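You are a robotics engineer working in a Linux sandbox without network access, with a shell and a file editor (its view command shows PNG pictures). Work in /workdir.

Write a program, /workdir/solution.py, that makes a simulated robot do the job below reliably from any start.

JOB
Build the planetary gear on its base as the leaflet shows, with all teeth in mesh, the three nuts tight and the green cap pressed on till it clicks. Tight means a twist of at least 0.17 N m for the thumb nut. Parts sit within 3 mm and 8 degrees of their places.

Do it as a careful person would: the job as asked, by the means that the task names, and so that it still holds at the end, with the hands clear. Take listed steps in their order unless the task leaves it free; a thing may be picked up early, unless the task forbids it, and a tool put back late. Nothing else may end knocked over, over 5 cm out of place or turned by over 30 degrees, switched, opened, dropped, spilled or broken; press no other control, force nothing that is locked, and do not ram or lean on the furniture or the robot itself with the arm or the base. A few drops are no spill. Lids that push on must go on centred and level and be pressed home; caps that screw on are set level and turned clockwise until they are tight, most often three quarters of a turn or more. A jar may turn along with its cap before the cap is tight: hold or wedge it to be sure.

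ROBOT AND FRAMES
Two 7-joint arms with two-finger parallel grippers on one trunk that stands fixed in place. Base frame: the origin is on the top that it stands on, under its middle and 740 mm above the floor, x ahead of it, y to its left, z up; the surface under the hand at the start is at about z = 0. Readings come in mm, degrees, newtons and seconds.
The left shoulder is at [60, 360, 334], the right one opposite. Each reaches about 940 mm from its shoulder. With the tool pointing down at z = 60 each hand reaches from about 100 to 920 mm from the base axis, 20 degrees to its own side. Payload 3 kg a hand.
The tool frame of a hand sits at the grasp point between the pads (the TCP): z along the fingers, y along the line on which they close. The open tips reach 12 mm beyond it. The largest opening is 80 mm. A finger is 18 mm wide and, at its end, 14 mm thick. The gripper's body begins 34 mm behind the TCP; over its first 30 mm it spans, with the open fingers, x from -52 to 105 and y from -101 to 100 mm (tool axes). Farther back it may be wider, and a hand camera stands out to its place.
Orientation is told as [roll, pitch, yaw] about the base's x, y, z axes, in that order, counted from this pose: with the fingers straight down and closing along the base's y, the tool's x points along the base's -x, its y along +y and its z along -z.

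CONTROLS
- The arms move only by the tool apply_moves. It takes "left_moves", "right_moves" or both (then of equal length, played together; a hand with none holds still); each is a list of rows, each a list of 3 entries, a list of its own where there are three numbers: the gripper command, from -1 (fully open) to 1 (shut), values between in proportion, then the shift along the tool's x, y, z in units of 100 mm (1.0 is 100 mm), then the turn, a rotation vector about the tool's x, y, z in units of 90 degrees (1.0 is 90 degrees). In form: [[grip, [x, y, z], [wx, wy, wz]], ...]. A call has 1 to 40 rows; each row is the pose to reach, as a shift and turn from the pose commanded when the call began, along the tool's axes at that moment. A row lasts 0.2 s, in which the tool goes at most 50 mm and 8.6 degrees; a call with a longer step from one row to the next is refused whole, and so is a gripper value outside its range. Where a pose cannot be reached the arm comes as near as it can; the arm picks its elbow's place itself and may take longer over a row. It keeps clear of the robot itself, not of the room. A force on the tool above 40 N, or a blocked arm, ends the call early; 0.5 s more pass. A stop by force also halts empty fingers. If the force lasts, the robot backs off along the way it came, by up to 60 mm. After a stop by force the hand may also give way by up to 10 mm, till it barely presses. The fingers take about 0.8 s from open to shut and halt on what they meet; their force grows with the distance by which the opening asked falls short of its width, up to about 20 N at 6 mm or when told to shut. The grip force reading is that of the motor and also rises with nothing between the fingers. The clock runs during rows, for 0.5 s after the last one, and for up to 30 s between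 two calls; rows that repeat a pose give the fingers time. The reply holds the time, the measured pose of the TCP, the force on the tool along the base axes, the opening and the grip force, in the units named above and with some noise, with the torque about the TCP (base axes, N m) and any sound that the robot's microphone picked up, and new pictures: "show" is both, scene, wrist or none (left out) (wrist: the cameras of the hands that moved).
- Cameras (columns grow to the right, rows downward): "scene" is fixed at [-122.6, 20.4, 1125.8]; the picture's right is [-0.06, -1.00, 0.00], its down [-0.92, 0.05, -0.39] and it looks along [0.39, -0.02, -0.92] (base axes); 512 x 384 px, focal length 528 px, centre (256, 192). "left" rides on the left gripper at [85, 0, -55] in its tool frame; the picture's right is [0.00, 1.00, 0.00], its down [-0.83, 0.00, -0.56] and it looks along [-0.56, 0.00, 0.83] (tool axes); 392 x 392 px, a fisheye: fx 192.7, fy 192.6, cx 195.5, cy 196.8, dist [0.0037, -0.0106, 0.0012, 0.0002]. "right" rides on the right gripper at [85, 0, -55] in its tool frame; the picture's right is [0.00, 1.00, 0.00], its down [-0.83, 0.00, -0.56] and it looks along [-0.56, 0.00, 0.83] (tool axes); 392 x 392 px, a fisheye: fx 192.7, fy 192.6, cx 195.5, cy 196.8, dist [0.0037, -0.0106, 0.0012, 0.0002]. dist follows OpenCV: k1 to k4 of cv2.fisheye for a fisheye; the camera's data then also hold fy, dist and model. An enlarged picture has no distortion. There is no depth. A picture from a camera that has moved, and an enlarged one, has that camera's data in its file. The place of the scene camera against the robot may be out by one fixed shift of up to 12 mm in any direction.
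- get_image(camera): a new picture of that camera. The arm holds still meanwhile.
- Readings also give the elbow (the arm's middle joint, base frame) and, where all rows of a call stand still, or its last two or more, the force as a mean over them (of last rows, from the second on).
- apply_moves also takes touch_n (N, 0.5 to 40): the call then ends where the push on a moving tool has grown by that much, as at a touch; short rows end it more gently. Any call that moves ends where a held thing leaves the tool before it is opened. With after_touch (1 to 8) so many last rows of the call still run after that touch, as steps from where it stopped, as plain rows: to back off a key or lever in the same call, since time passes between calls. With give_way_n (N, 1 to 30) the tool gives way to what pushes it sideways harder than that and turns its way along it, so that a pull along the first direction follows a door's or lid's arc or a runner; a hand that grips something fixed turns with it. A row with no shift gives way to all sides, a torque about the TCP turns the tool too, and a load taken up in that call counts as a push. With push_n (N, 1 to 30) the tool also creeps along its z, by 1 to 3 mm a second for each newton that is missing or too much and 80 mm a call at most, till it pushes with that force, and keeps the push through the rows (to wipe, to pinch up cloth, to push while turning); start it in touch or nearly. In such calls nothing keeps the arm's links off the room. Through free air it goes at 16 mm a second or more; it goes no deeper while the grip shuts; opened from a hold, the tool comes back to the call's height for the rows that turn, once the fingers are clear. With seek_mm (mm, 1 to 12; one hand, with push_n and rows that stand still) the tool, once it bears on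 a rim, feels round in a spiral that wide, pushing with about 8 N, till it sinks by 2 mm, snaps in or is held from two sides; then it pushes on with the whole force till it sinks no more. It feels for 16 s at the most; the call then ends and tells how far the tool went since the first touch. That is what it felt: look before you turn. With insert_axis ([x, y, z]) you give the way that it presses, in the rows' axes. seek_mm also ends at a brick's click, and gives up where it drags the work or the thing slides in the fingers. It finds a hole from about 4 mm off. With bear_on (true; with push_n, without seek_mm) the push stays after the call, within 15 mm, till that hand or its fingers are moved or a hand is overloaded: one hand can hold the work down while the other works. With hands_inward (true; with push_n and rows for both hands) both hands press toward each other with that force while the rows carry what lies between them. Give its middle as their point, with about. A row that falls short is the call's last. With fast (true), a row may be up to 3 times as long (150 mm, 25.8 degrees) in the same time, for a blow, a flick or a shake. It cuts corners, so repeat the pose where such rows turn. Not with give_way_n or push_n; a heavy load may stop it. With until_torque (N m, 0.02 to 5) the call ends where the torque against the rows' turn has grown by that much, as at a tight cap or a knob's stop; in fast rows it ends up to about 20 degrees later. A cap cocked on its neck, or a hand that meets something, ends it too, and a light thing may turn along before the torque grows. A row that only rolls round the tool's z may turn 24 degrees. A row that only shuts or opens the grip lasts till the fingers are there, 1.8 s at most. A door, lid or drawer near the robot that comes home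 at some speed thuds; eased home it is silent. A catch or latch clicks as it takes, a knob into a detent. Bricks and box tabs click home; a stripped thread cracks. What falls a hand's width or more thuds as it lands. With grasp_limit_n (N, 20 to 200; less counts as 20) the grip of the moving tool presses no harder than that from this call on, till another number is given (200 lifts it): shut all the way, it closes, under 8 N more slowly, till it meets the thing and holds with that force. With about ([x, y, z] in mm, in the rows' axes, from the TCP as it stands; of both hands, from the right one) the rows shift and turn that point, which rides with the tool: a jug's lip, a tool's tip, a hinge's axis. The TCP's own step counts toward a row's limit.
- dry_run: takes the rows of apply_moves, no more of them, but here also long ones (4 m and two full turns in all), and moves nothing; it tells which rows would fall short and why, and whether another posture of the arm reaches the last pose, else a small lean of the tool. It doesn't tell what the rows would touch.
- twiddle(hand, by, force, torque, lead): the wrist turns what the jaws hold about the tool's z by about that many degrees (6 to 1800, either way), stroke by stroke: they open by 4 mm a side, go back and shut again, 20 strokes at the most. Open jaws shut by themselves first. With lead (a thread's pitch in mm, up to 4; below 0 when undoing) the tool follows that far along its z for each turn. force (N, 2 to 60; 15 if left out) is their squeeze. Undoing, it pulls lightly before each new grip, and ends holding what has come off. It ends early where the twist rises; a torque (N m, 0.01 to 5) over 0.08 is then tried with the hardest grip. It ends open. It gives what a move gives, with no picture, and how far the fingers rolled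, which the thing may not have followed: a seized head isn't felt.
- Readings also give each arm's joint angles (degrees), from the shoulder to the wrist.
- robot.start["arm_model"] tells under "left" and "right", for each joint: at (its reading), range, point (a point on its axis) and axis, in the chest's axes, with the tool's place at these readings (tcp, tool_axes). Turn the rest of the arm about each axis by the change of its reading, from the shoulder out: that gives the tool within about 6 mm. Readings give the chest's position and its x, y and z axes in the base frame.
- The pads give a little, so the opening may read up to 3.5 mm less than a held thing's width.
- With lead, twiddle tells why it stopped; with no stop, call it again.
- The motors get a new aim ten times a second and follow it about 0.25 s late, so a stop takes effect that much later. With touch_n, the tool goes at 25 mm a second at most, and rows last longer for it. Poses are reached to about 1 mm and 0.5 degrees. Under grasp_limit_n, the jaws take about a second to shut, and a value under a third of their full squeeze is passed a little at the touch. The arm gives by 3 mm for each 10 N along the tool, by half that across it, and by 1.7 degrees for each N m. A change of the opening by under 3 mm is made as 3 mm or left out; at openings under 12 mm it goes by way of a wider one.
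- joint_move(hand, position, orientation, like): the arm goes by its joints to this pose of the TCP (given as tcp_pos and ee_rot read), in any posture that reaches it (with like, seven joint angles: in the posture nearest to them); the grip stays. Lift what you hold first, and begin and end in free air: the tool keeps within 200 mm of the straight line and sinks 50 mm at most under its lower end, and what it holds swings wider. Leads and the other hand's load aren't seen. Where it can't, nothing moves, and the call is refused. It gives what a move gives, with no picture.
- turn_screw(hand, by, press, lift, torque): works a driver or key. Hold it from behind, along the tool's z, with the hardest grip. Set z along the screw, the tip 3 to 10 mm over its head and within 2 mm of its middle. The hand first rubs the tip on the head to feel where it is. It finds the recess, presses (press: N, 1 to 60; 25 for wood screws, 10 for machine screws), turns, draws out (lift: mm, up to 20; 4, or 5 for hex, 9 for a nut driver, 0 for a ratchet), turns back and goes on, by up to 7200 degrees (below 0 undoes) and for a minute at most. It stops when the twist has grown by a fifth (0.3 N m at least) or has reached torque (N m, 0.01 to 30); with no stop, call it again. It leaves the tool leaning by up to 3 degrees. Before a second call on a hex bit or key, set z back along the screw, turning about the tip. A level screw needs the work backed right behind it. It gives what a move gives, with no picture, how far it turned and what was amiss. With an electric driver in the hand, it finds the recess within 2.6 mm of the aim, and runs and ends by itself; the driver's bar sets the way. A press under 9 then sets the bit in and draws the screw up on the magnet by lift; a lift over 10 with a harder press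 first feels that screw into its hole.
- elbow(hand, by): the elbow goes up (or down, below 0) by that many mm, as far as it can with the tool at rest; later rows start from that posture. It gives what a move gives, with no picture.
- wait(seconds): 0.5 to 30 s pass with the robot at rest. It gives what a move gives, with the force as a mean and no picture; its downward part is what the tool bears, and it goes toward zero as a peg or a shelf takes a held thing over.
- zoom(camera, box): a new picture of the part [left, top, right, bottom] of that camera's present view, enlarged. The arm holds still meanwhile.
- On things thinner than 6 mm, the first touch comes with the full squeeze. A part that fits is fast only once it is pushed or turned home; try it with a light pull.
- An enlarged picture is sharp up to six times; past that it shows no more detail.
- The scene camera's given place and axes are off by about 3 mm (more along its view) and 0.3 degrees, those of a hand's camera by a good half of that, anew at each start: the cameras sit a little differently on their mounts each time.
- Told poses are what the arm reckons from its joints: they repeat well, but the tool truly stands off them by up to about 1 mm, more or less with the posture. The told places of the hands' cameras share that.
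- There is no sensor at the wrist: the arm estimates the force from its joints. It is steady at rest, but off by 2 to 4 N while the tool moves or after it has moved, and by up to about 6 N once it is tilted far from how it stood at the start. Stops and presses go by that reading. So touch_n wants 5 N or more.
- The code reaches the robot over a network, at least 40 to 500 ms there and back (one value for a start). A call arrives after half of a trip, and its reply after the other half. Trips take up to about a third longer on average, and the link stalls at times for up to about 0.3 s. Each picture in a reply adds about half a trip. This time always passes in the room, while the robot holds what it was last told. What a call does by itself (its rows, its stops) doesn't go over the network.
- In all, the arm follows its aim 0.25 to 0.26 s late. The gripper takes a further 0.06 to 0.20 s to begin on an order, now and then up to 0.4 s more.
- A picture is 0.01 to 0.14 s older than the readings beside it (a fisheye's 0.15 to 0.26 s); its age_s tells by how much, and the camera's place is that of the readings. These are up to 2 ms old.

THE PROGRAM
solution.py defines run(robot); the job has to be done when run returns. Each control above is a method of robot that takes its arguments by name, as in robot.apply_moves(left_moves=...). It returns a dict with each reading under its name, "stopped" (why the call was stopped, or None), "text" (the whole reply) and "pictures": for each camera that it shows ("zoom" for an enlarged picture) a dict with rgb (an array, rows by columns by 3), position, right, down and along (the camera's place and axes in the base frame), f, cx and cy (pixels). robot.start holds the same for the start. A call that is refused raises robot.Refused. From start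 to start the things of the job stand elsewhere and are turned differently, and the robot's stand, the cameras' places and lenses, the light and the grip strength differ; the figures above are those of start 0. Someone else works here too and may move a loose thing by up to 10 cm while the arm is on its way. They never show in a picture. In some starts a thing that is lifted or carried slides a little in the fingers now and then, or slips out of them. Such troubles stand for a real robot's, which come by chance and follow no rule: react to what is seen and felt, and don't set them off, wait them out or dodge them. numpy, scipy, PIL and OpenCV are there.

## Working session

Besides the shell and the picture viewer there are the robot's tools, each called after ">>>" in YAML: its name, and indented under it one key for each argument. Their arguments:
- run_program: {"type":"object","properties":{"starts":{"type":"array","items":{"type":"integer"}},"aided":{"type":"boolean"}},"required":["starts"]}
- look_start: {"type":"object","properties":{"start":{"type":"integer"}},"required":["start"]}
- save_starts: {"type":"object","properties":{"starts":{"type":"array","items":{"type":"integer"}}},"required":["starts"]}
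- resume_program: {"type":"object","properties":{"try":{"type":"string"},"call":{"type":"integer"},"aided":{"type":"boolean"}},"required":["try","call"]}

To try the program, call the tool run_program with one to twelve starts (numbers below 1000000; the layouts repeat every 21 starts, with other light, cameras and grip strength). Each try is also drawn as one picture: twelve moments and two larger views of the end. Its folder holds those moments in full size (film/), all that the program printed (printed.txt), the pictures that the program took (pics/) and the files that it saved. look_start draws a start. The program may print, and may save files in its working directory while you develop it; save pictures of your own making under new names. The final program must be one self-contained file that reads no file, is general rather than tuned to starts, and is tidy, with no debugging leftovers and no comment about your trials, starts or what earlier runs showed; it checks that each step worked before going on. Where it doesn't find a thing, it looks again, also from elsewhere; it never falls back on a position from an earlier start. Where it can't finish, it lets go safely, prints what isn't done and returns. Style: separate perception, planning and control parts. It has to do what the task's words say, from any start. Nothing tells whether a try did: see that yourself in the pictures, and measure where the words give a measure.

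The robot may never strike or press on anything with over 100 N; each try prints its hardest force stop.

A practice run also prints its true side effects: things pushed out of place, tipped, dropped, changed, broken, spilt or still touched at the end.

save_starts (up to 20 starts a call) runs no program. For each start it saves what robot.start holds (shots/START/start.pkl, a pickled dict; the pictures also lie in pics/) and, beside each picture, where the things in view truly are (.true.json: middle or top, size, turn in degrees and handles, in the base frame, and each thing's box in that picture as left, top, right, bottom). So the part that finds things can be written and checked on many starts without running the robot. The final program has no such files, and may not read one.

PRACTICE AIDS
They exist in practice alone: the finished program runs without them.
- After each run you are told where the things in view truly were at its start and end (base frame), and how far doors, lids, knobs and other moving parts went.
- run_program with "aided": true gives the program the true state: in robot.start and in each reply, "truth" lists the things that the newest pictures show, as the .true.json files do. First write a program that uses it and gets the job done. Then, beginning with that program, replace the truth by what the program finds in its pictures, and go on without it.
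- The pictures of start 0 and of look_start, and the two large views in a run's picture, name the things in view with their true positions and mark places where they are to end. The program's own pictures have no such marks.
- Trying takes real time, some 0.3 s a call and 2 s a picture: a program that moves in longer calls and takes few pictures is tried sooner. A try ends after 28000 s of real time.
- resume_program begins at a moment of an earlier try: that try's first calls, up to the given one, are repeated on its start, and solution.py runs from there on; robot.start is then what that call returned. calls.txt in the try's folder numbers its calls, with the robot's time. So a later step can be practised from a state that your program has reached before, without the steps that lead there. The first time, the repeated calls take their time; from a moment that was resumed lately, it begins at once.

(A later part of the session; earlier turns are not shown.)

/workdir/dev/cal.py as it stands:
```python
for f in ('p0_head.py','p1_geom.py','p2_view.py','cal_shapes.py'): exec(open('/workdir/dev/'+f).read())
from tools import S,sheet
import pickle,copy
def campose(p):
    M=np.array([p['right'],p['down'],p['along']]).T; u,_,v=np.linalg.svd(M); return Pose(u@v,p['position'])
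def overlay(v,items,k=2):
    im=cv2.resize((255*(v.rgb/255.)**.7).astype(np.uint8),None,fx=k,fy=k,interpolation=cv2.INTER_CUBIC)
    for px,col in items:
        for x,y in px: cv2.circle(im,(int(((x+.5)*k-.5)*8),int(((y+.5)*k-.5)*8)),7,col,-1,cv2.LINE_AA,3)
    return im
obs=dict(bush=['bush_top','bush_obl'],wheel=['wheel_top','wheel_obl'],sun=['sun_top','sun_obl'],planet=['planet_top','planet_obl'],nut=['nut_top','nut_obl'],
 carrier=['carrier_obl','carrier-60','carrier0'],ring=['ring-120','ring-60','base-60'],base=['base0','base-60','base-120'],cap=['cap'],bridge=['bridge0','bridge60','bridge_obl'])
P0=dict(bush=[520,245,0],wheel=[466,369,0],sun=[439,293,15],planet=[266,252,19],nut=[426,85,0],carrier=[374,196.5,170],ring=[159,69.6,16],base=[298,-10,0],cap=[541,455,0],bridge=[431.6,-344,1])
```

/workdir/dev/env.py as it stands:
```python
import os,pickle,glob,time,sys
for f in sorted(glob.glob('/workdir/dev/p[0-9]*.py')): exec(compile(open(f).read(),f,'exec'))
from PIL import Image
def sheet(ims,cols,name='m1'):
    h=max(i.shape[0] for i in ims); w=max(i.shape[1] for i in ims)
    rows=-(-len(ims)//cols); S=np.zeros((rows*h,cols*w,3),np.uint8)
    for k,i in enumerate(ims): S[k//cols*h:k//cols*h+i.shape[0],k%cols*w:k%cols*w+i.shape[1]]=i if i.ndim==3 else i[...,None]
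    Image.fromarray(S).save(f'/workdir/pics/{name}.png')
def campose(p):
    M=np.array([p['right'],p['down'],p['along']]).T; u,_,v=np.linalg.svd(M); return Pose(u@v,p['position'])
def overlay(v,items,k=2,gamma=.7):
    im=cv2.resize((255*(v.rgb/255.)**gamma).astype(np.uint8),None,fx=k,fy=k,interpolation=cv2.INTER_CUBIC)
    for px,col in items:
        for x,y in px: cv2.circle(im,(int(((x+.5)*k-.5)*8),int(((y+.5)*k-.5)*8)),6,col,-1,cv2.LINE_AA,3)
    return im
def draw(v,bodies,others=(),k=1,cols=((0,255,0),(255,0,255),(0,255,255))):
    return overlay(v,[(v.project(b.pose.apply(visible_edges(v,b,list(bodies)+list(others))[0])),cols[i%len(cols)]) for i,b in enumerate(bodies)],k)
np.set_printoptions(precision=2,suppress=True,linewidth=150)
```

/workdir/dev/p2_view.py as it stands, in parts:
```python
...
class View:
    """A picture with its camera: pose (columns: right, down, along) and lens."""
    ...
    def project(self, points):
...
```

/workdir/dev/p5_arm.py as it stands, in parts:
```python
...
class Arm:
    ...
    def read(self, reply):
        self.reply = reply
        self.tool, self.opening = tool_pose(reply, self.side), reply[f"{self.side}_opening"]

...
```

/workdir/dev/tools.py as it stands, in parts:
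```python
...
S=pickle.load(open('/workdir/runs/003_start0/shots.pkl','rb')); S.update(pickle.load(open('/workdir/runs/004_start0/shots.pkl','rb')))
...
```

View /workdir/pics/m1.png

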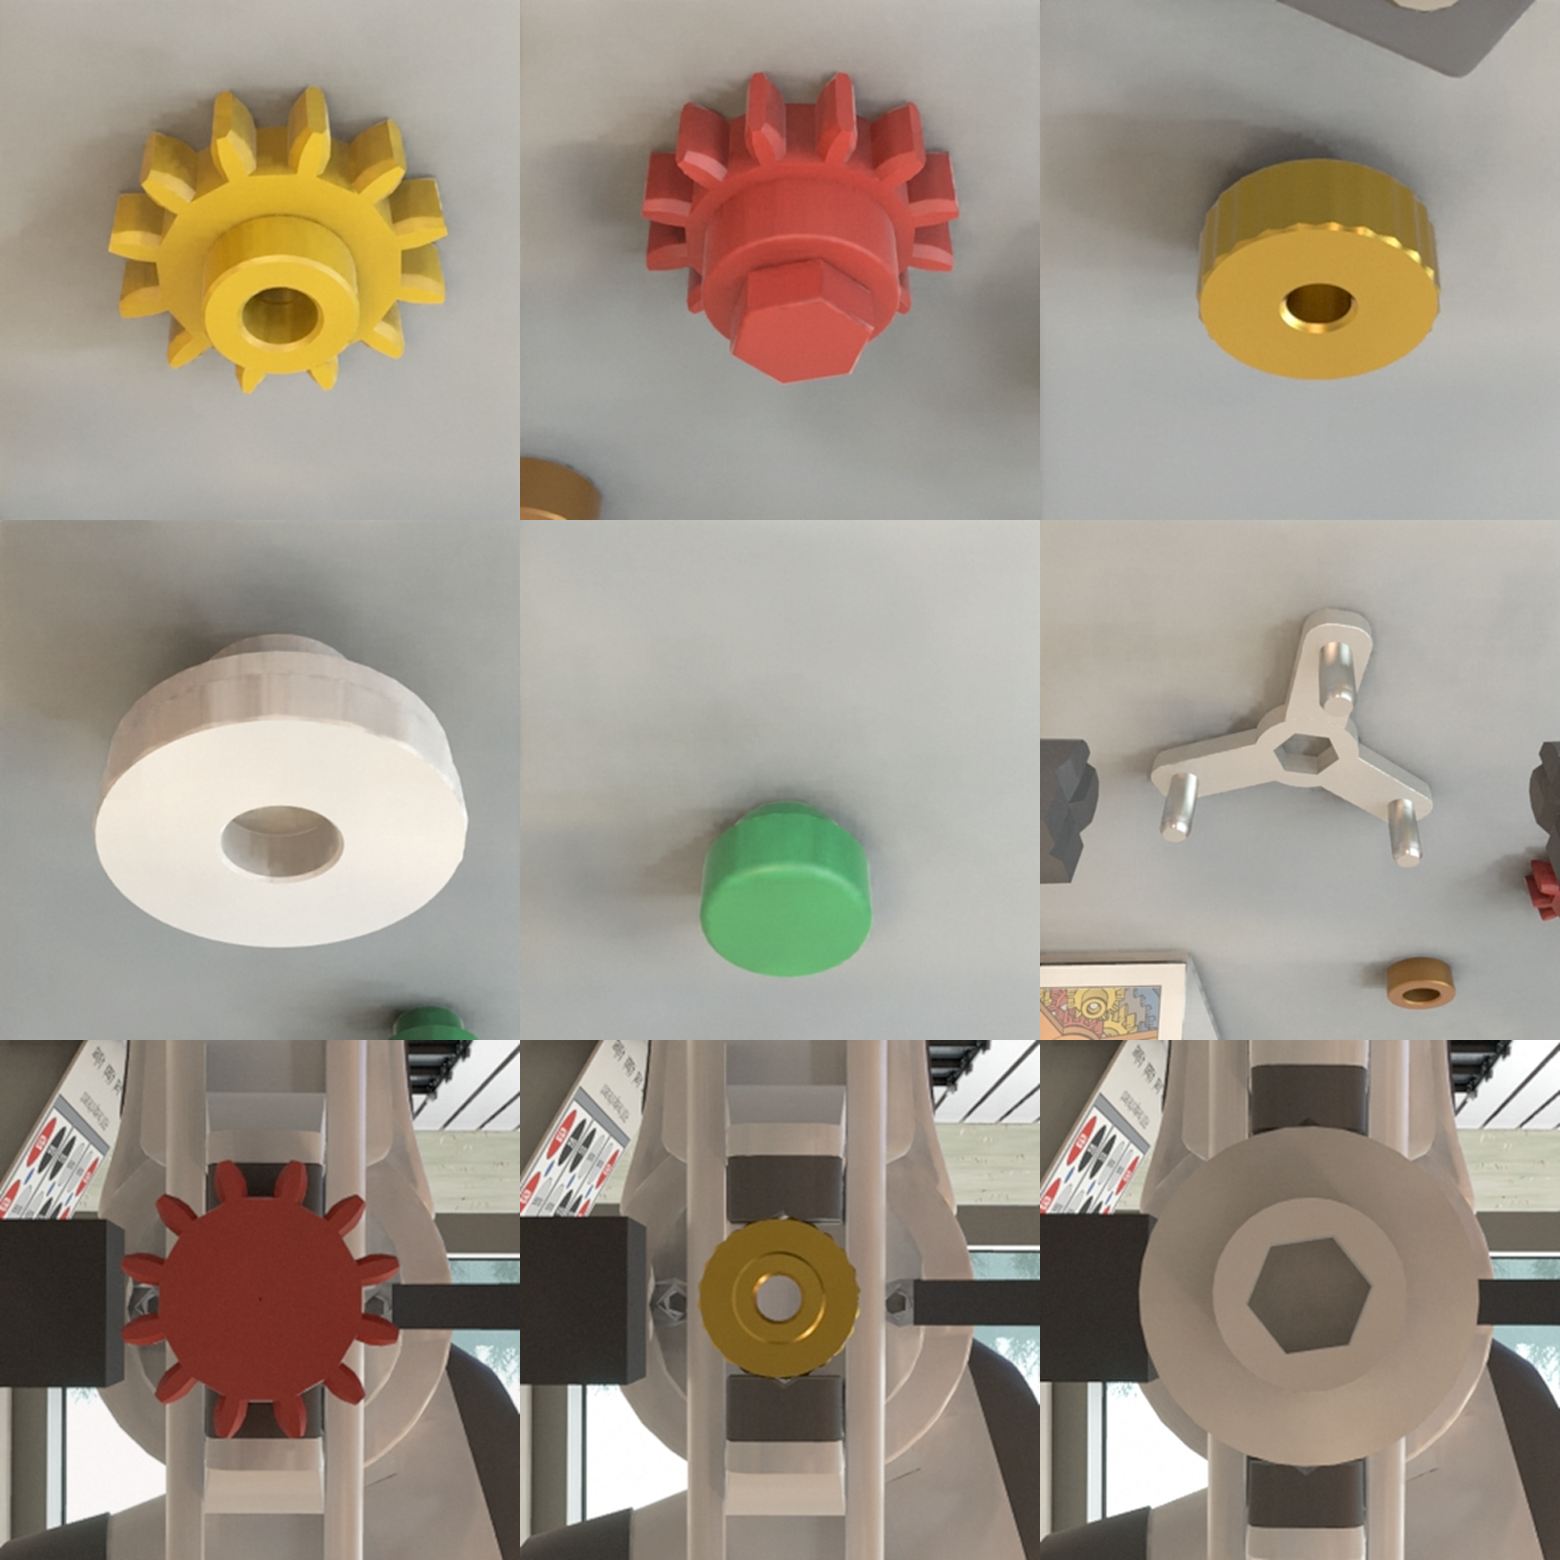

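```bash
cd /workdir/dev; cat bundle.py b2.py | cut -c1-240; python3 -c "
exec(open('env.py').read())
ims=[]
for n in ('0019','0056'):
    d=pickle.load(open(glob.glob(f'/workdir/runs/008_start0/L{n}*pkl')[0],'rb')); ims.append(cv2.resize(d['pic']['rgb'][100:240,130:270],None,fx=4,fy=4,interpolation=cv2.INTER_CUBIC))
from tools import S
p=S['base0']; v=View(p,campose(p))
for P in ([298,-10,20],[372,-10,80],[261,54,80],[261,-74,80]):
    u=v.project(P).astype(int); ims.append(cv2.resize((255*(p['rgb'][max(0,u[1]-28):u[1]+28,max(0,u[0]-28):u[0]+28]/255)**.7).astype(np.uint8),(560,560),interpolation=cv2.INTER_CUBIC))
sheet(ims,3)"
```

```text
exec(open('/workdir/dev/cal.py').read())
from scipy.spatial import cKDTree
def bundle(obs,S,P0,D,armof,cam0=None,sched=((3,0),(3,0),(3,1),(3,1),(3,1),(2,1),(2,1),(2,1)),sig=.25,kind=lambda k:k,dsig=0.6):
    names=[];prior=[];x0=[]
    def add(n,s,v=0): names.append(n);prior.append(s);x0.append(v)
    for a in sorted(set(armof(n) for ns in obs.values() for n in ns)):
        for i in range(6): add((a,i),2 if i<3 else .2,0 if cam0 is None else cam0[a][i])
    for k,ns in obs.items():
        for i in range(4): add((k,'P',i),(5,5,.4,5)[i],(P0[k][0],P0[k][1],0,P0[k][2])[i])
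        for n in ns:
            if (n,'v',0) not in names:
                for i in range(3): add((n,'v',i),sig)
    for kk in set(kind(k) for k in obs):
        for d,v in D[kk].items(): add((kk,'D',d),dsig,v)
    I={n:i for i,n in enumerate(names)}; x0=np.array(x0,float); x=x0.copy(); prior=np.array(prior,float)
    def view(n,x):
        c=campose(S[n]); a=armof(n); e=np.array([x[I[a,i]] for i in range(6)])
        return (c@Pose(rotation(e[3:]),e[:3])).shifted([x[I[n,'v',i]] for i in range(3)])
    def pose(k,x): return Pose.upright([x[I[k,'P',i]] for i in range(3)],x[I[k,'P',3]])
    V={n:View(S[n],view(n,x)) for ns in obs.values() for n in ns}
    for k,ns in obs.items():
        sh=make(kind(k),D[kind(k)])
        for n in ns:
            v=V[n]; b=Body(sh,pose(k,x))
            search(v,[b],[],grid(.7,[5,0,0],[0,5,0]),[np.eye(3)],.4); refine(v,[Freedom([b],[3,3,3,0,0,.1],b.pose)])
            for i in range(3): x[I[n,'v',i]]=(pose(k,x).p-b.pose.p)[i]
    for reach,dims in sched:
        H=np.diag(1/prior**2); g=-(x-x0)/prior**2; out={}
        for k,ns in obs.items():
            kk=kind(k); d={q:x[I[kk,'D',q]] for q in D[kk]}; sh=make(kk,d)
            alt={q:make(kk,{**d,q:d[q]+.02}) for q in d} if dims else {}
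            for n in ns:
                v=V[n]; v.pose=view(n,x); b=Body(sh,pose(k,x)); p,t=visible_edges(v,b)
                u,nr=v.trace(b.pose.apply(p),t@b.pose.R.T); sc=v.scale(b.pose.p)
                rr=reach*max(1,sc/4); off,st=edge_offsets(v,u,nr,rr)
                w=np.minimum(st/8,1)/(1+(off/(.4*rr))**2)**2/(max(.4,.06*sc)**2*max(1,len(u)/60))
                J=np.zeros((len(u),len(x)))
                for key in [(armof(n),i) for i in range(6)]+[(k,'P',i) for i in range(4)]+[(n,'v',i) for i in range(3)]:
                    y=x.copy(); y[I[key]]+=.01; v.pose=view(n,y); J[:,I[key]]=((v.project(pose(k,y).apply(p))-u)*nr).sum(1)/.01
                v.pose=view(n,x); eye=b.pose.inverse().apply(v.pose.p)
                for q,s2 in alt.items():
                    p2,t2,_=s2.edges(eye); dist,j=cKDTree(np.c_[p2,t2]).query(np.c_[p,t]); dd=p2[j]-p; dd-=t*(dd*t).sum(1)[:,None]; dd[np.linalg.norm(dd,axis=1)>.06]=0
                    J[:,I[kk,'D',q]]=((v.project(b.pose.apply(p+dd))-u)*nr).sum(1)/.02
                H+=J.T@(J*w[:,None]); g+=J.T@(w*off); out[k,n]=(u,nr,off,st)
        x+=np.linalg.solve(H,g)
    sd=np.sqrt(np.diag(np.linalg.inv(H)))
    return {n:(x[i],sd[i]) for n,i in I.items()},V,out
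def report(X,obs,D):
    for a in 'LR':
        if (a,0) in X: print(a,[f'{X[a,i][0]:.2f}±{X[a,i][1]:.2f}' for i in range(6)])
    for k in obs: print(k,[round(float(X[k,'P',i][0]),2) for i in range(4)],[[round(float(X[n,'v',i][0]),2) for i in range(3)] for n in obs[k]])
    for k in D:
        if (k,'D',list(D[k])[0]) in X: print(k,' '.join(f"{q}={X[k,'D',q][0]:.2f}({X[k,'D',q][1]:.2f})" for q in D[k]))
if __name__=='__main__':
    P0.update(sun=[440,294,15],carrier=[375,198,170],nut=[427.5,85.5,0],ring=[160,71,16],base=[299,-9.5,0],planet=[268,254,19],cap=[540,454,0]); obs['ring']=obs['ring'][:2]
    X,V,out=bundle(obs,S,P0,D,lambda n:'R' if n.startswith('bridge') else 'L')
    report(X,obs,D); pickle.dump(X,open('X0.pkl','wb'))
    ims=[overlay(V[n],[(u[st>5],(0,255,0)),(u[st<=5],(0,0,255))],1) for (k,n),(u,nr,off,st) in out.items()]
    sheet([ims[i] for i in (3,6,7,8,12,13,15,17)],4)
exec(open('/workdir/dev/bundle.py').read().split("if __name__")[0])
P0.update(sun=[440,294,15],carrier=[375,198,170],nut=[427.5,85.5,0],ring=[160,71,16],base=[299,-9.5,0],cap=[540,454,0])
obs['ring']=obs['ring'][:2]
import time
for k,ns in obs.items():
    sh=make(k,D[k]); ps=[]
    for n in ns:
        t=time.time()
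        v=View(S[n],campose(S[n])); b=Body(sh,Pose.upright(P0[k][:2]+[0],P0[k][2]))
        sc=search(v,[b],[],grid(.7,[5,0,0],[0,5,0]),turns_about([0,0,1],3,1.5),.4)
        su=refine(v,[Freedom([b],[2,2,.01,0,0,3],b.pose)])
        p1=b.pose
        su2=refine(v,[Freedom([b],[3,3,3,0,0,3],b.pose)])
        print(k,n,round(sc,2),p1.p.round(2),round(p1.yaw,1),round(su[b],2),b.pose.p.round(2),round(su2[b],2),round(v.faint,1),round(time.time()-t,1))
```

View /workdir/pics/m1.png

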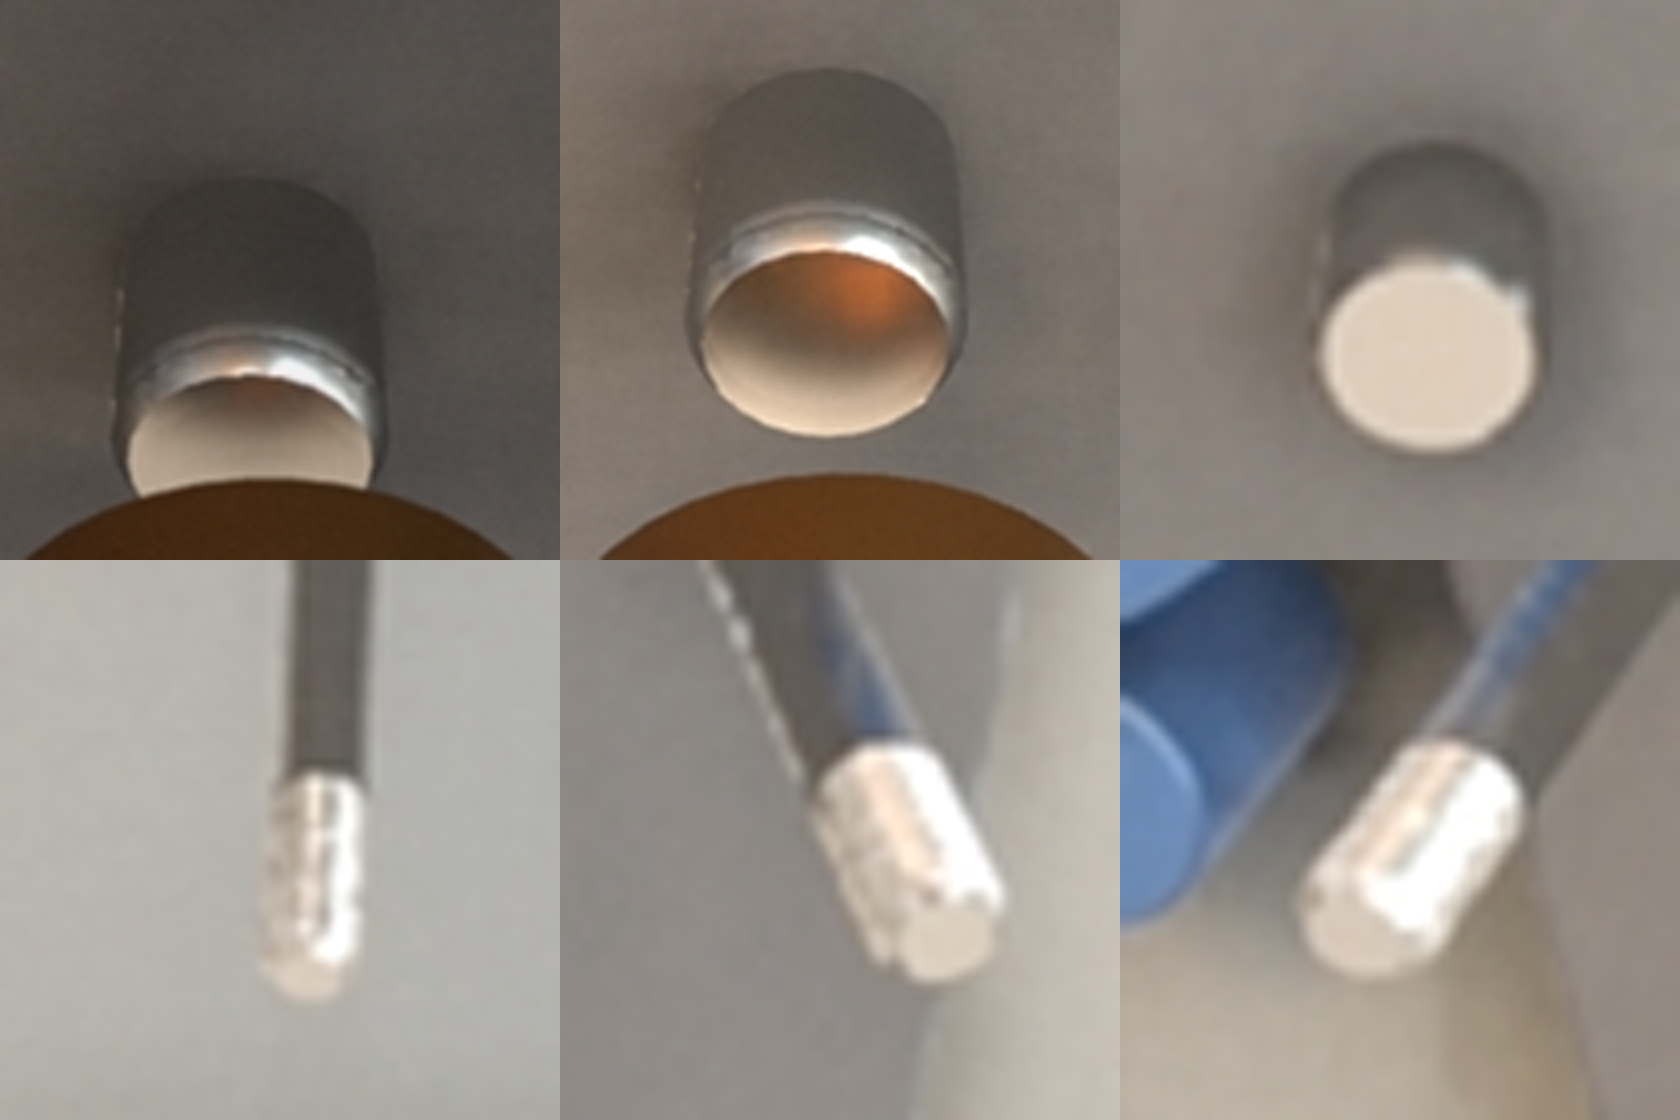

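```bash
cd /workdir; ls; ls dev runs; wc -l dev/*.py
```

```text
dev
pics
runs
shots
solution.py
start0
truth.py
dev:
X0.pkl
b2.py
build.py
bundle.py
cal.py
cal_shapes.py
dbg.py
e1.py
e2.py
e3.py
e4.py
e5.py
env.py
f1.py
f2.py
lib0.py
mont.py
p0_head.py
p1_geom.py
p1b_parts.py
p2_view.py
p3_find.py
p4_plan.py
p5_arm.py
p6_job.py
t_plan.py
tools.py
v1.py
v2.py
v3.py
v4.py

runs:
002_start0
003_start0
004_start0
005_start0
006_start1
006_start12
006_start5
006_start9
007_start0
008_start0
    14 dev/b2.py
     7 dev/build.py
    59 dev/bundle.py
    13 dev/cal.py
    33 dev/cal_shapes.py
   137 dev/dbg.py
    33 dev/e1.py
    31 dev/e2.py
    24 dev/e3.py
    24 dev/e4.py
    38 dev/e5.py
    18 dev/env.py
    21 dev/f1.py
    24 dev/f2.py
    45 dev/lib0.py
     8 dev/mont.py
    16 dev/p0_head.py
   224 dev/p1_geom.py
    96 dev/p1b_parts.py
   206 dev/p2_view.py
   190 dev/p3_find.py
   277 dev/p4_plan.py
   146 dev/p5_arm.py
   323 dev/p6_job.py
    32 dev/t_plan.py
    28 dev/tools.py
    13 dev/v1.py
    38 dev/v2.py
    34 dev/v3.py
    26 dev/v4.py
  2178 total
```

```bash
cd /workdir/dev; cat p0_head.py p1_geom.py p1b_parts.py
```

```text
"""Builds the two-stage planetary gear of the leaflet with two arms.

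Parts: geometry (models of the parts and of the hand), perception (finding the
parts and fitting their models to the hand cameras' pictures), planning (where
each part belongs, how to hold it), control (moving the arms), and the job.
Lengths are in mm, angles in degrees, forces in N.
"""
import copy
import itertools
import math
from functools import cached_property

import cv2
import numpy as np
from scipy.spatial.transform import Rotation


# =============================================================================
# Geometry
# =============================================================================

def rotation(vector):
    return Rotation.from_rotvec(vector, degrees=True).as_matrix()


def about_z(angle):
    return rotation([0.0, 0.0, angle])


def polar(radius, angle):
    return radius * np.array([math.cos(math.radians(angle)), math.sin(math.radians(angle)), 0.0])


def bearing(vector):
    return math.degrees(math.atan2(vector[1], vector[0]))


def wrap(angle, period=360.0):
    return (angle + period / 2) % period - period / 2


def norm(vector):
    return float(np.linalg.norm(vector))


class Pose:
    """A rigid placement: rotation matrix R and position p."""

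    def __init__(self, R, p):
        self.R, self.p = np.array(R, float), np.array(p, float)

    @staticmethod
    def upright(p, yaw=0.0):
        return Pose(about_z(yaw), p)

    def __matmul__(self, other):
        return Pose(self.R @ other.R, self.R @ other.p + self.p)

    def inverse(self):
        return Pose(self.R.T, -self.R.T @ self.p)

    def apply(self, points):
        return np.asarray(points, float) @ self.R.T + self.p

    def toward(self, other, share):
        """The pose that share of the way to the other."""
        turn = Rotation.from_matrix(other.R @ self.R.T).as_rotvec(degrees=True)
        return Pose(rotation(turn * share) @ self.R, self.p + (other.p - self.p) * share)

    def apart(self, other):
        """Distance and angle to the other pose."""
        return norm(other.p - self.p), math.degrees(Rotation.from_matrix(other.R @ self.R.T).magnitude())

    def shifted(self, shift):
        return Pose(self.R, self.p + shift)

    def raised(self, height):
        return self.shifted([0.0, 0.0, height])

    def turned(self, angle, centre=None):
        """Turned about the vertical through centre (default: its own position)."""
        centre = self.p if centre is None else centre
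        return Pose(about_z(angle) @ self.R, centre + about_z(angle) @ (self.p - centre))

    @property
    def yaw(self):
        return math.degrees(math.atan2(self.R[1, 0] - self.R[0, 1], self.R[0, 0] + self.R[1, 1]))

    @property
    def tilt(self):
        return math.degrees(math.acos(np.clip(self.R[2, 2], -1, 1)))


def circle(radius, centre=(0.0, 0.0), count=None):
    count = count or 4 * max(6, round(radius * 1.1))
    angles = np.arange(count) * 2 * np.pi / count
    return np.stack([np.cos(angles), np.sin(angles)], 1) * radius + np.asarray(centre)[:2]


def repeated(points, count):
    """The points, then their copies turned about the origin."""
    return np.vstack([np.asarray(points, float) @ about_z(360 * k / count)[:2, :2].T for k in range(count)])


def hexagon(across_flats):
    return repeated([[across_flats / 2, across_flats / math.sqrt(12)]], 6)


def rectangle(x0, x1, y0, y1):
    return np.array([[x0, y0], [x1, y0], [x1, y1], [x0, y1]], float)


def toothed(flank, count):
    """Gear outline with a tooth on the x axis; flank lists (radius, half width) from root to tip."""
    return repeated([(r, -w) for r, w in flank] + [(r, w) for r, w in flank[::-1]], count)


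class Prism:
    """Upright prism from z0 to z1; the outline and the holes run counter-clockwise."""

    CELL = 0.2

    def __init__(self, outline, z0, z1, holes=(), seen=True):
        self.loops = [outline] + [hole[::-1] for hole in holes]
        self.z0, self.z1, self.seen = z0, z1, seen
        self.corner = outline.min(0) - 2 * self.CELL
        self.mask = np.zeros(np.ceil(np.ptp(outline, axis=0) / self.CELL).astype(int)[::-1] + 5, np.uint8)
        cv2.fillPoly(self.mask, [np.round((loop - self.corner) / self.CELL * 16).astype(np.int32)
                                 for loop in self.loops], 1, shift=4)
        self.middle = (outline.min(0) + outline.max(0)) / 2
        self.reach = np.linalg.norm(outline - self.middle, axis=1).max()

    def covers(self, xy):
        cell = np.round((xy - self.corner) / self.CELL).astype(int)
        rows, columns = self.mask.shape
        return self.mask[np.clip(cell[..., 1], 0, rows - 1), np.clip(cell[..., 0], 0, columns - 1)] > 0

    def contains(self, points):
        return self.covers(points[:, :2]) & (points[:, 2] > self.z0) & (points[:, 2] < self.z1)

    def hides(self, points, eye):
        """Which of the points this prism hides from the eye."""
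        rays = eye - points
        rise = np.where(np.abs(rays[:, 2]) < 1e-6, 1e-6, rays[:, 2])
        ends = np.sort(np.clip((np.array([[self.z0], [self.z1]]) - points[:, 2]) / rise, 0, 1), axis=0)
        first, last = (points[:, :2] + rays[:, :2] * end[:, None] for end in ends)
        lengths = np.linalg.norm(last - first, axis=1)
        near = (ends[1] > ends[0]) & (np.linalg.norm((first + last) / 2 - self.middle, axis=1)
                                      < self.reach + lengths / 2)
        hidden = np.zeros(len(points), bool)
        if near.any():
            steps = np.linspace(0, 1, int(np.clip(lengths[near].max() / 0.8, 3, 60)))[:, None, None]
            hidden[near] = self.covers(first[near] + (last - first)[near] * steps).any(0)
        return hidden


class Shape:
    """A solid made of prisms, with sample points along its edges."""

    GAP = 0.45

    def __init__(self, prisms, spacing=1.5):
        self.prisms, self.spacing = prisms, spacing
        rims = [self._rim(prism, loop, top) for prism in prisms if prism.seen
                for loop in prism.loops for top in (True, False)]
        self.rims = np.concatenate(rims, axis=1) if rims else np.zeros((3, 0, 3))
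        self.radius = max(np.linalg.norm(prism.loops[0], axis=1).max() for prism in prisms)
        self.height = max(prism.z1 for prism in prisms)

    def contains(self, points):
        return np.any([prism.contains(points) for prism in self.prisms], axis=0)

    def covers(self, xy):
        return np.any([prism.covers(xy) for prism in self.prisms], axis=0)

    @cached_property
    def surface(self):
        """Points on the solid's tops and sides, for keeping the hand off it."""
        points = []
        for prism in self.prisms:
            step = min(max(4.0, prism.reach / 12), 12.0)
            span = np.arange(-prism.reach, prism.reach, step)
            top = np.stack(np.meshgrid(span, span), -1).reshape(-1, 2) + prism.middle
            rim = np.vstack([np.linspace(a, b, math.ceil(norm(b - a) / step), endpoint=False)
                             for loop in prism.loops for a, b in zip(loop, np.roll(loop, -1, axis=0))])
            layers = [(top[prism.covers(top)], prism.z1)] + [(rim, z) for z in np.arange(prism.z1, prism.z0, -15)]
            points += [np.c_[xy, np.full(len(xy), z)] for xy, z in layers]
        return np.vstack(points)

    def _rim(self, prism, loop, top):
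        """Points, tangents and probes (points just outside) along one level edge."""
        sides = np.roll(loop, -1, axis=0) - loop
        lengths = np.linalg.norm(sides, axis=1)
        counts = np.maximum(np.round(lengths / self.spacing), 1).astype(int)
        side = np.repeat(np.arange(len(loop)), counts)
        along = np.concatenate([(np.arange(n) + 0.5) / n for n in counts])[:, None]
        points = np.c_[loop[side] + sides[side] * along, np.full(len(side), prism.z1 if top else prism.z0)]
        tangents = np.c_[sides[side] / lengths[side, None], np.zeros(len(side))]
        outside = points + np.cross(tangents, [0, 0, self.GAP])
        up = np.array([0, 0, self.GAP if top else -self.GAP])
        real = ~self.contains(outside - up) & ~self.contains(outside + up)
        return np.array([points, tangents, outside + up * top])[:, real]

    def edges(self, eye):
        """The rims, and the upright edges that are outlines as seen from the eye."""
        found = [self.rims]
        for prism in self.prisms:
            for loop in prism.loops if prism.seen and prism.z1 - prism.z0 > 2 * self.spacing else ():
                sides = np.roll(loop, -1, axis=0) - loop
                normals = sides[:, ::-1] * [1, -1] / np.linalg.norm(sides, axis=1)[:, None]
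                facing = ((eye[:2] - loop) * normals).sum(1) > 0
                before = np.roll(normals, 1, axis=0)
                turning = (facing != np.roll(facing, 1)) & ((before * sides).sum(1) < 0)
                outward = (normals + before)[turning]
                outward *= self.GAP / np.linalg.norm(outward, axis=1)[:, None]
                heights = np.arange(prism.z0 + self.spacing, prism.z1 - self.spacing / 2, self.spacing)
                points = np.c_[np.tile(loop[turning], (len(heights), 1)), np.repeat(heights, turning.sum())]
                probes = points + np.c_[np.tile(outward, (len(heights), 1)), np.zeros(len(points))]
                upright = np.array([points, np.tile([0.0, 0.0, 1.0], (len(points), 1)), probes])
                found.append(upright[:, ~self.contains(probes)])
        return np.concatenate(found, axis=1)


class Body:
    """A shape at a pose."""

    def __init__(self, shape, pose):
        self.shape, self.pose = shape, pose

    def hides(self, points, eye):
        inverse = self.pose.inverse()
        points, eye = inverse.apply(points), inverse.apply(eye)
        hidden = np.zeros(len(points), bool)
        for prism in self.shape.prisms:
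            hidden |= prism.hides(points, eye)
        return hidden

    @property
    def surface(self):
        return self.pose.apply(self.shape.surface)


def thrice(make):
    return [make(angle) for angle in (0, 120, 240)]


# Every part stands on z = 0 of its own frame, with a tooth, arm, lug or flat on its x axis.
PIN_CIRCLE, POST_CIRCLE = 36.0, 74.0
PLATE_TOP, POST_TOP, STAGE_HEIGHT = 12.0, 87.5, 25.0
GEAR_OUTLINE = toothed([(14.45, 2.05), (17.4, 2.3), (20.35, 0.95)], 12)


def carrier_outline():
    corner = [(39 + 6 * math.sin(a), -2 - 6 * math.cos(a)) for a in np.linspace(0, np.pi / 2, 5)]
    hub = [polar(14.1, angle)[:2] for angle in np.linspace(34.6, 85.4, 6)]
    return repeated(corner + [(x, -y) for x, y in corner[::-1]] + hub, 3)


def lug(angle, height):
    centre = polar(POST_CIRCLE, angle)
    return Prism(circle(9.5, centre), 0.2, height, [circle(3.55, centre)])


SHAPES = {
    "base": Shape([Prism(rectangle(-80.2, 97.8, -89.9, 89.9), 0.0, PLATE_TOP), Prism(circle(6.8), PLATE_TOP, 26.0)]
                  + thrice(lambda a: Prism(circle(2.9, polar(POST_CIRCLE, a), 12), PLATE_TOP, POST_TOP - 0.5))
                  + [Prism(circle(5.2, (x, y), 16), PLATE_TOP, 14.5) for x in (-68, 86) for y in (-78, 78)], 2.5),
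    "bush": Shape([Prism(circle(14.0), 0.1, 8.7, [circle(7.8)])]),
    "carrier": Shape([Prism(carrier_outline(), 0.0, 5.0, [hexagon(15.5)])]
                     + thrice(lambda a: Prism(circle(4.0, polar(PIN_CIRCLE, a)), 5.0, 20.8))),
    "ring": Shape([Prism(circle(66.1, count=144), 15.1, 24.8,
                         [toothed([(52.05, 3.35), (57.1, 1.8)], 36) @ about_z(5)[:2, :2].T])]
                  + thrice(lambda a: lug(a, 24.7)), 2.5),
    "planet": Shape([Prism(GEAR_OUTLINE, 1.15, 9.9), Prism(circle(9.0), 9.9, 17.6, [circle(4.35)])]),
    "sun": Shape([Prism(GEAR_OUTLINE, 1.15, 9.9), Prism(circle(11.85), 9.9, 19.7), Prism(hexagon(14.8), 19.7, 25.1)]),
    "bridge": Shape([Prism(circle(22.05), 10.7, 15.3, [circle(14.2)])]
                    + thrice(lambda a: Prism(rectangle(17, 68, -8.05, 8.05) @ about_z(a)[:2, :2].T, 10.6, 15.3))
                    + thrice(lambda a: lug(a, 15.3)), 2.0),
    "nut": Shape([Prism(circle(12.1), 3.5, 12.7, [circle(4.0)]), Prism(circle(7.5), 0.0, 3.5, [circle(4.0)])]),
    "wheel": Shape([Prism(circle(25.9), 16.2, 27.7, [circle(8.0)]), Prism(circle(13.7), 0.0, 16.2)]),
    "cap": Shape([Prism(circle(10.6), 8.0, 16.1), Prism(circle(7.2), 0.2, 8.0)]),
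}
LEAFLET = Shape([Prism(rectangle(0, 302, -211, 211), -3.0, 0.0, seen=False)])
LEAFLET_LEAN = Pose(rotation([0, -60, 0]), [0, 0, 4])
COLUMN = Shape([Prism(circle(80.0, count=32), 0.0, 330.0, seen=False)])
COUNT = {"bush": 1, "carrier": 2, "ring": 2, "planet": 6, "sun": 2, "bridge": 1, "nut": 3, "wheel": 1, "cap": 1}
PERIOD = {"carrier": 120, "ring": 120, "bridge": 120, "planet": 30, "sun": 60}    # the others look round


class Part(Body):
    def __init__(self, kind, pose):
        super().__init__(SHAPES[kind], pose)
        self.kind = kind


# The hand, in its tool frame (z along the fingers).
TIP = 12.0
DOWN = np.diag([-1.0, 1.0, -1.0])


def hand_boxes(opening):
    """Boxes (x0, x1, y0, y1, lowest z) that enclose the hand; each runs on up to the wrist."""
    half = opening / 2
    boxes = [(-20, 20, -102, 102, -34), (-52, -26, -17, 17, -38), (70, 106, -12, 12, -44),
             (20, 72, -5, 5, -66), (-55, 55, -55, 55, -98)]
    for side in (-1, 1):
        boxes += [(-9, 9, *sorted((side * half, side * (half + 14.5))), TIP),
                  (-12, 12, *sorted((side * half, side * (half + 27))), -8)]
    return np.array(boxes, float)


def finger_body(tool, opening):
    """The fingers and the palm, as things that block the hand camera's view."""
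    half = opening / 2
    prisms = [Prism(rectangle(-20, 20, -102, 102), -60, -32, seen=False)]
    for side in (-1, 1):
        prisms += [Prism(rectangle(-10, 10, *sorted((side * (half - 0.7), side * (half + 15)))), -10, TIP, seen=False),
                   Prism(rectangle(-13, 13, *sorted((side * (half + 1), side * (half + 28)))), -32, -3, seen=False)]
    return Body(Shape(prisms), tool)


class PadOutline:
    """The edges of the wide open pads that the hand camera sees, as (y, z) ends in the plane x = 9."""

    SEGMENTS = [((49.3, 8.0), (49.3, -3.5)), ((48.0, -6.3), (41.0, -12.5)),
                ((41.5, 9.7), (48.0, 9.7)), ((34.5, -14.3), (38.0, -14.3))]
    prisms = ()

    def edges(self, eye):
        points, tangents = [], []
        for (first, last), side in itertools.product(self.SEGMENTS, (-1, 1)):
            first, last = (np.array([9.0, side * y, z]) for y, z in (first, last))
            count = round(norm(last - first) / 0.7)
            points.append(np.linspace(first, last, count))
            tangents.append(np.tile((last - first) / norm(last - first), (count, 1)))
        return np.array([np.vstack(points), np.vstack(tangents), np.vstack(points)])
```

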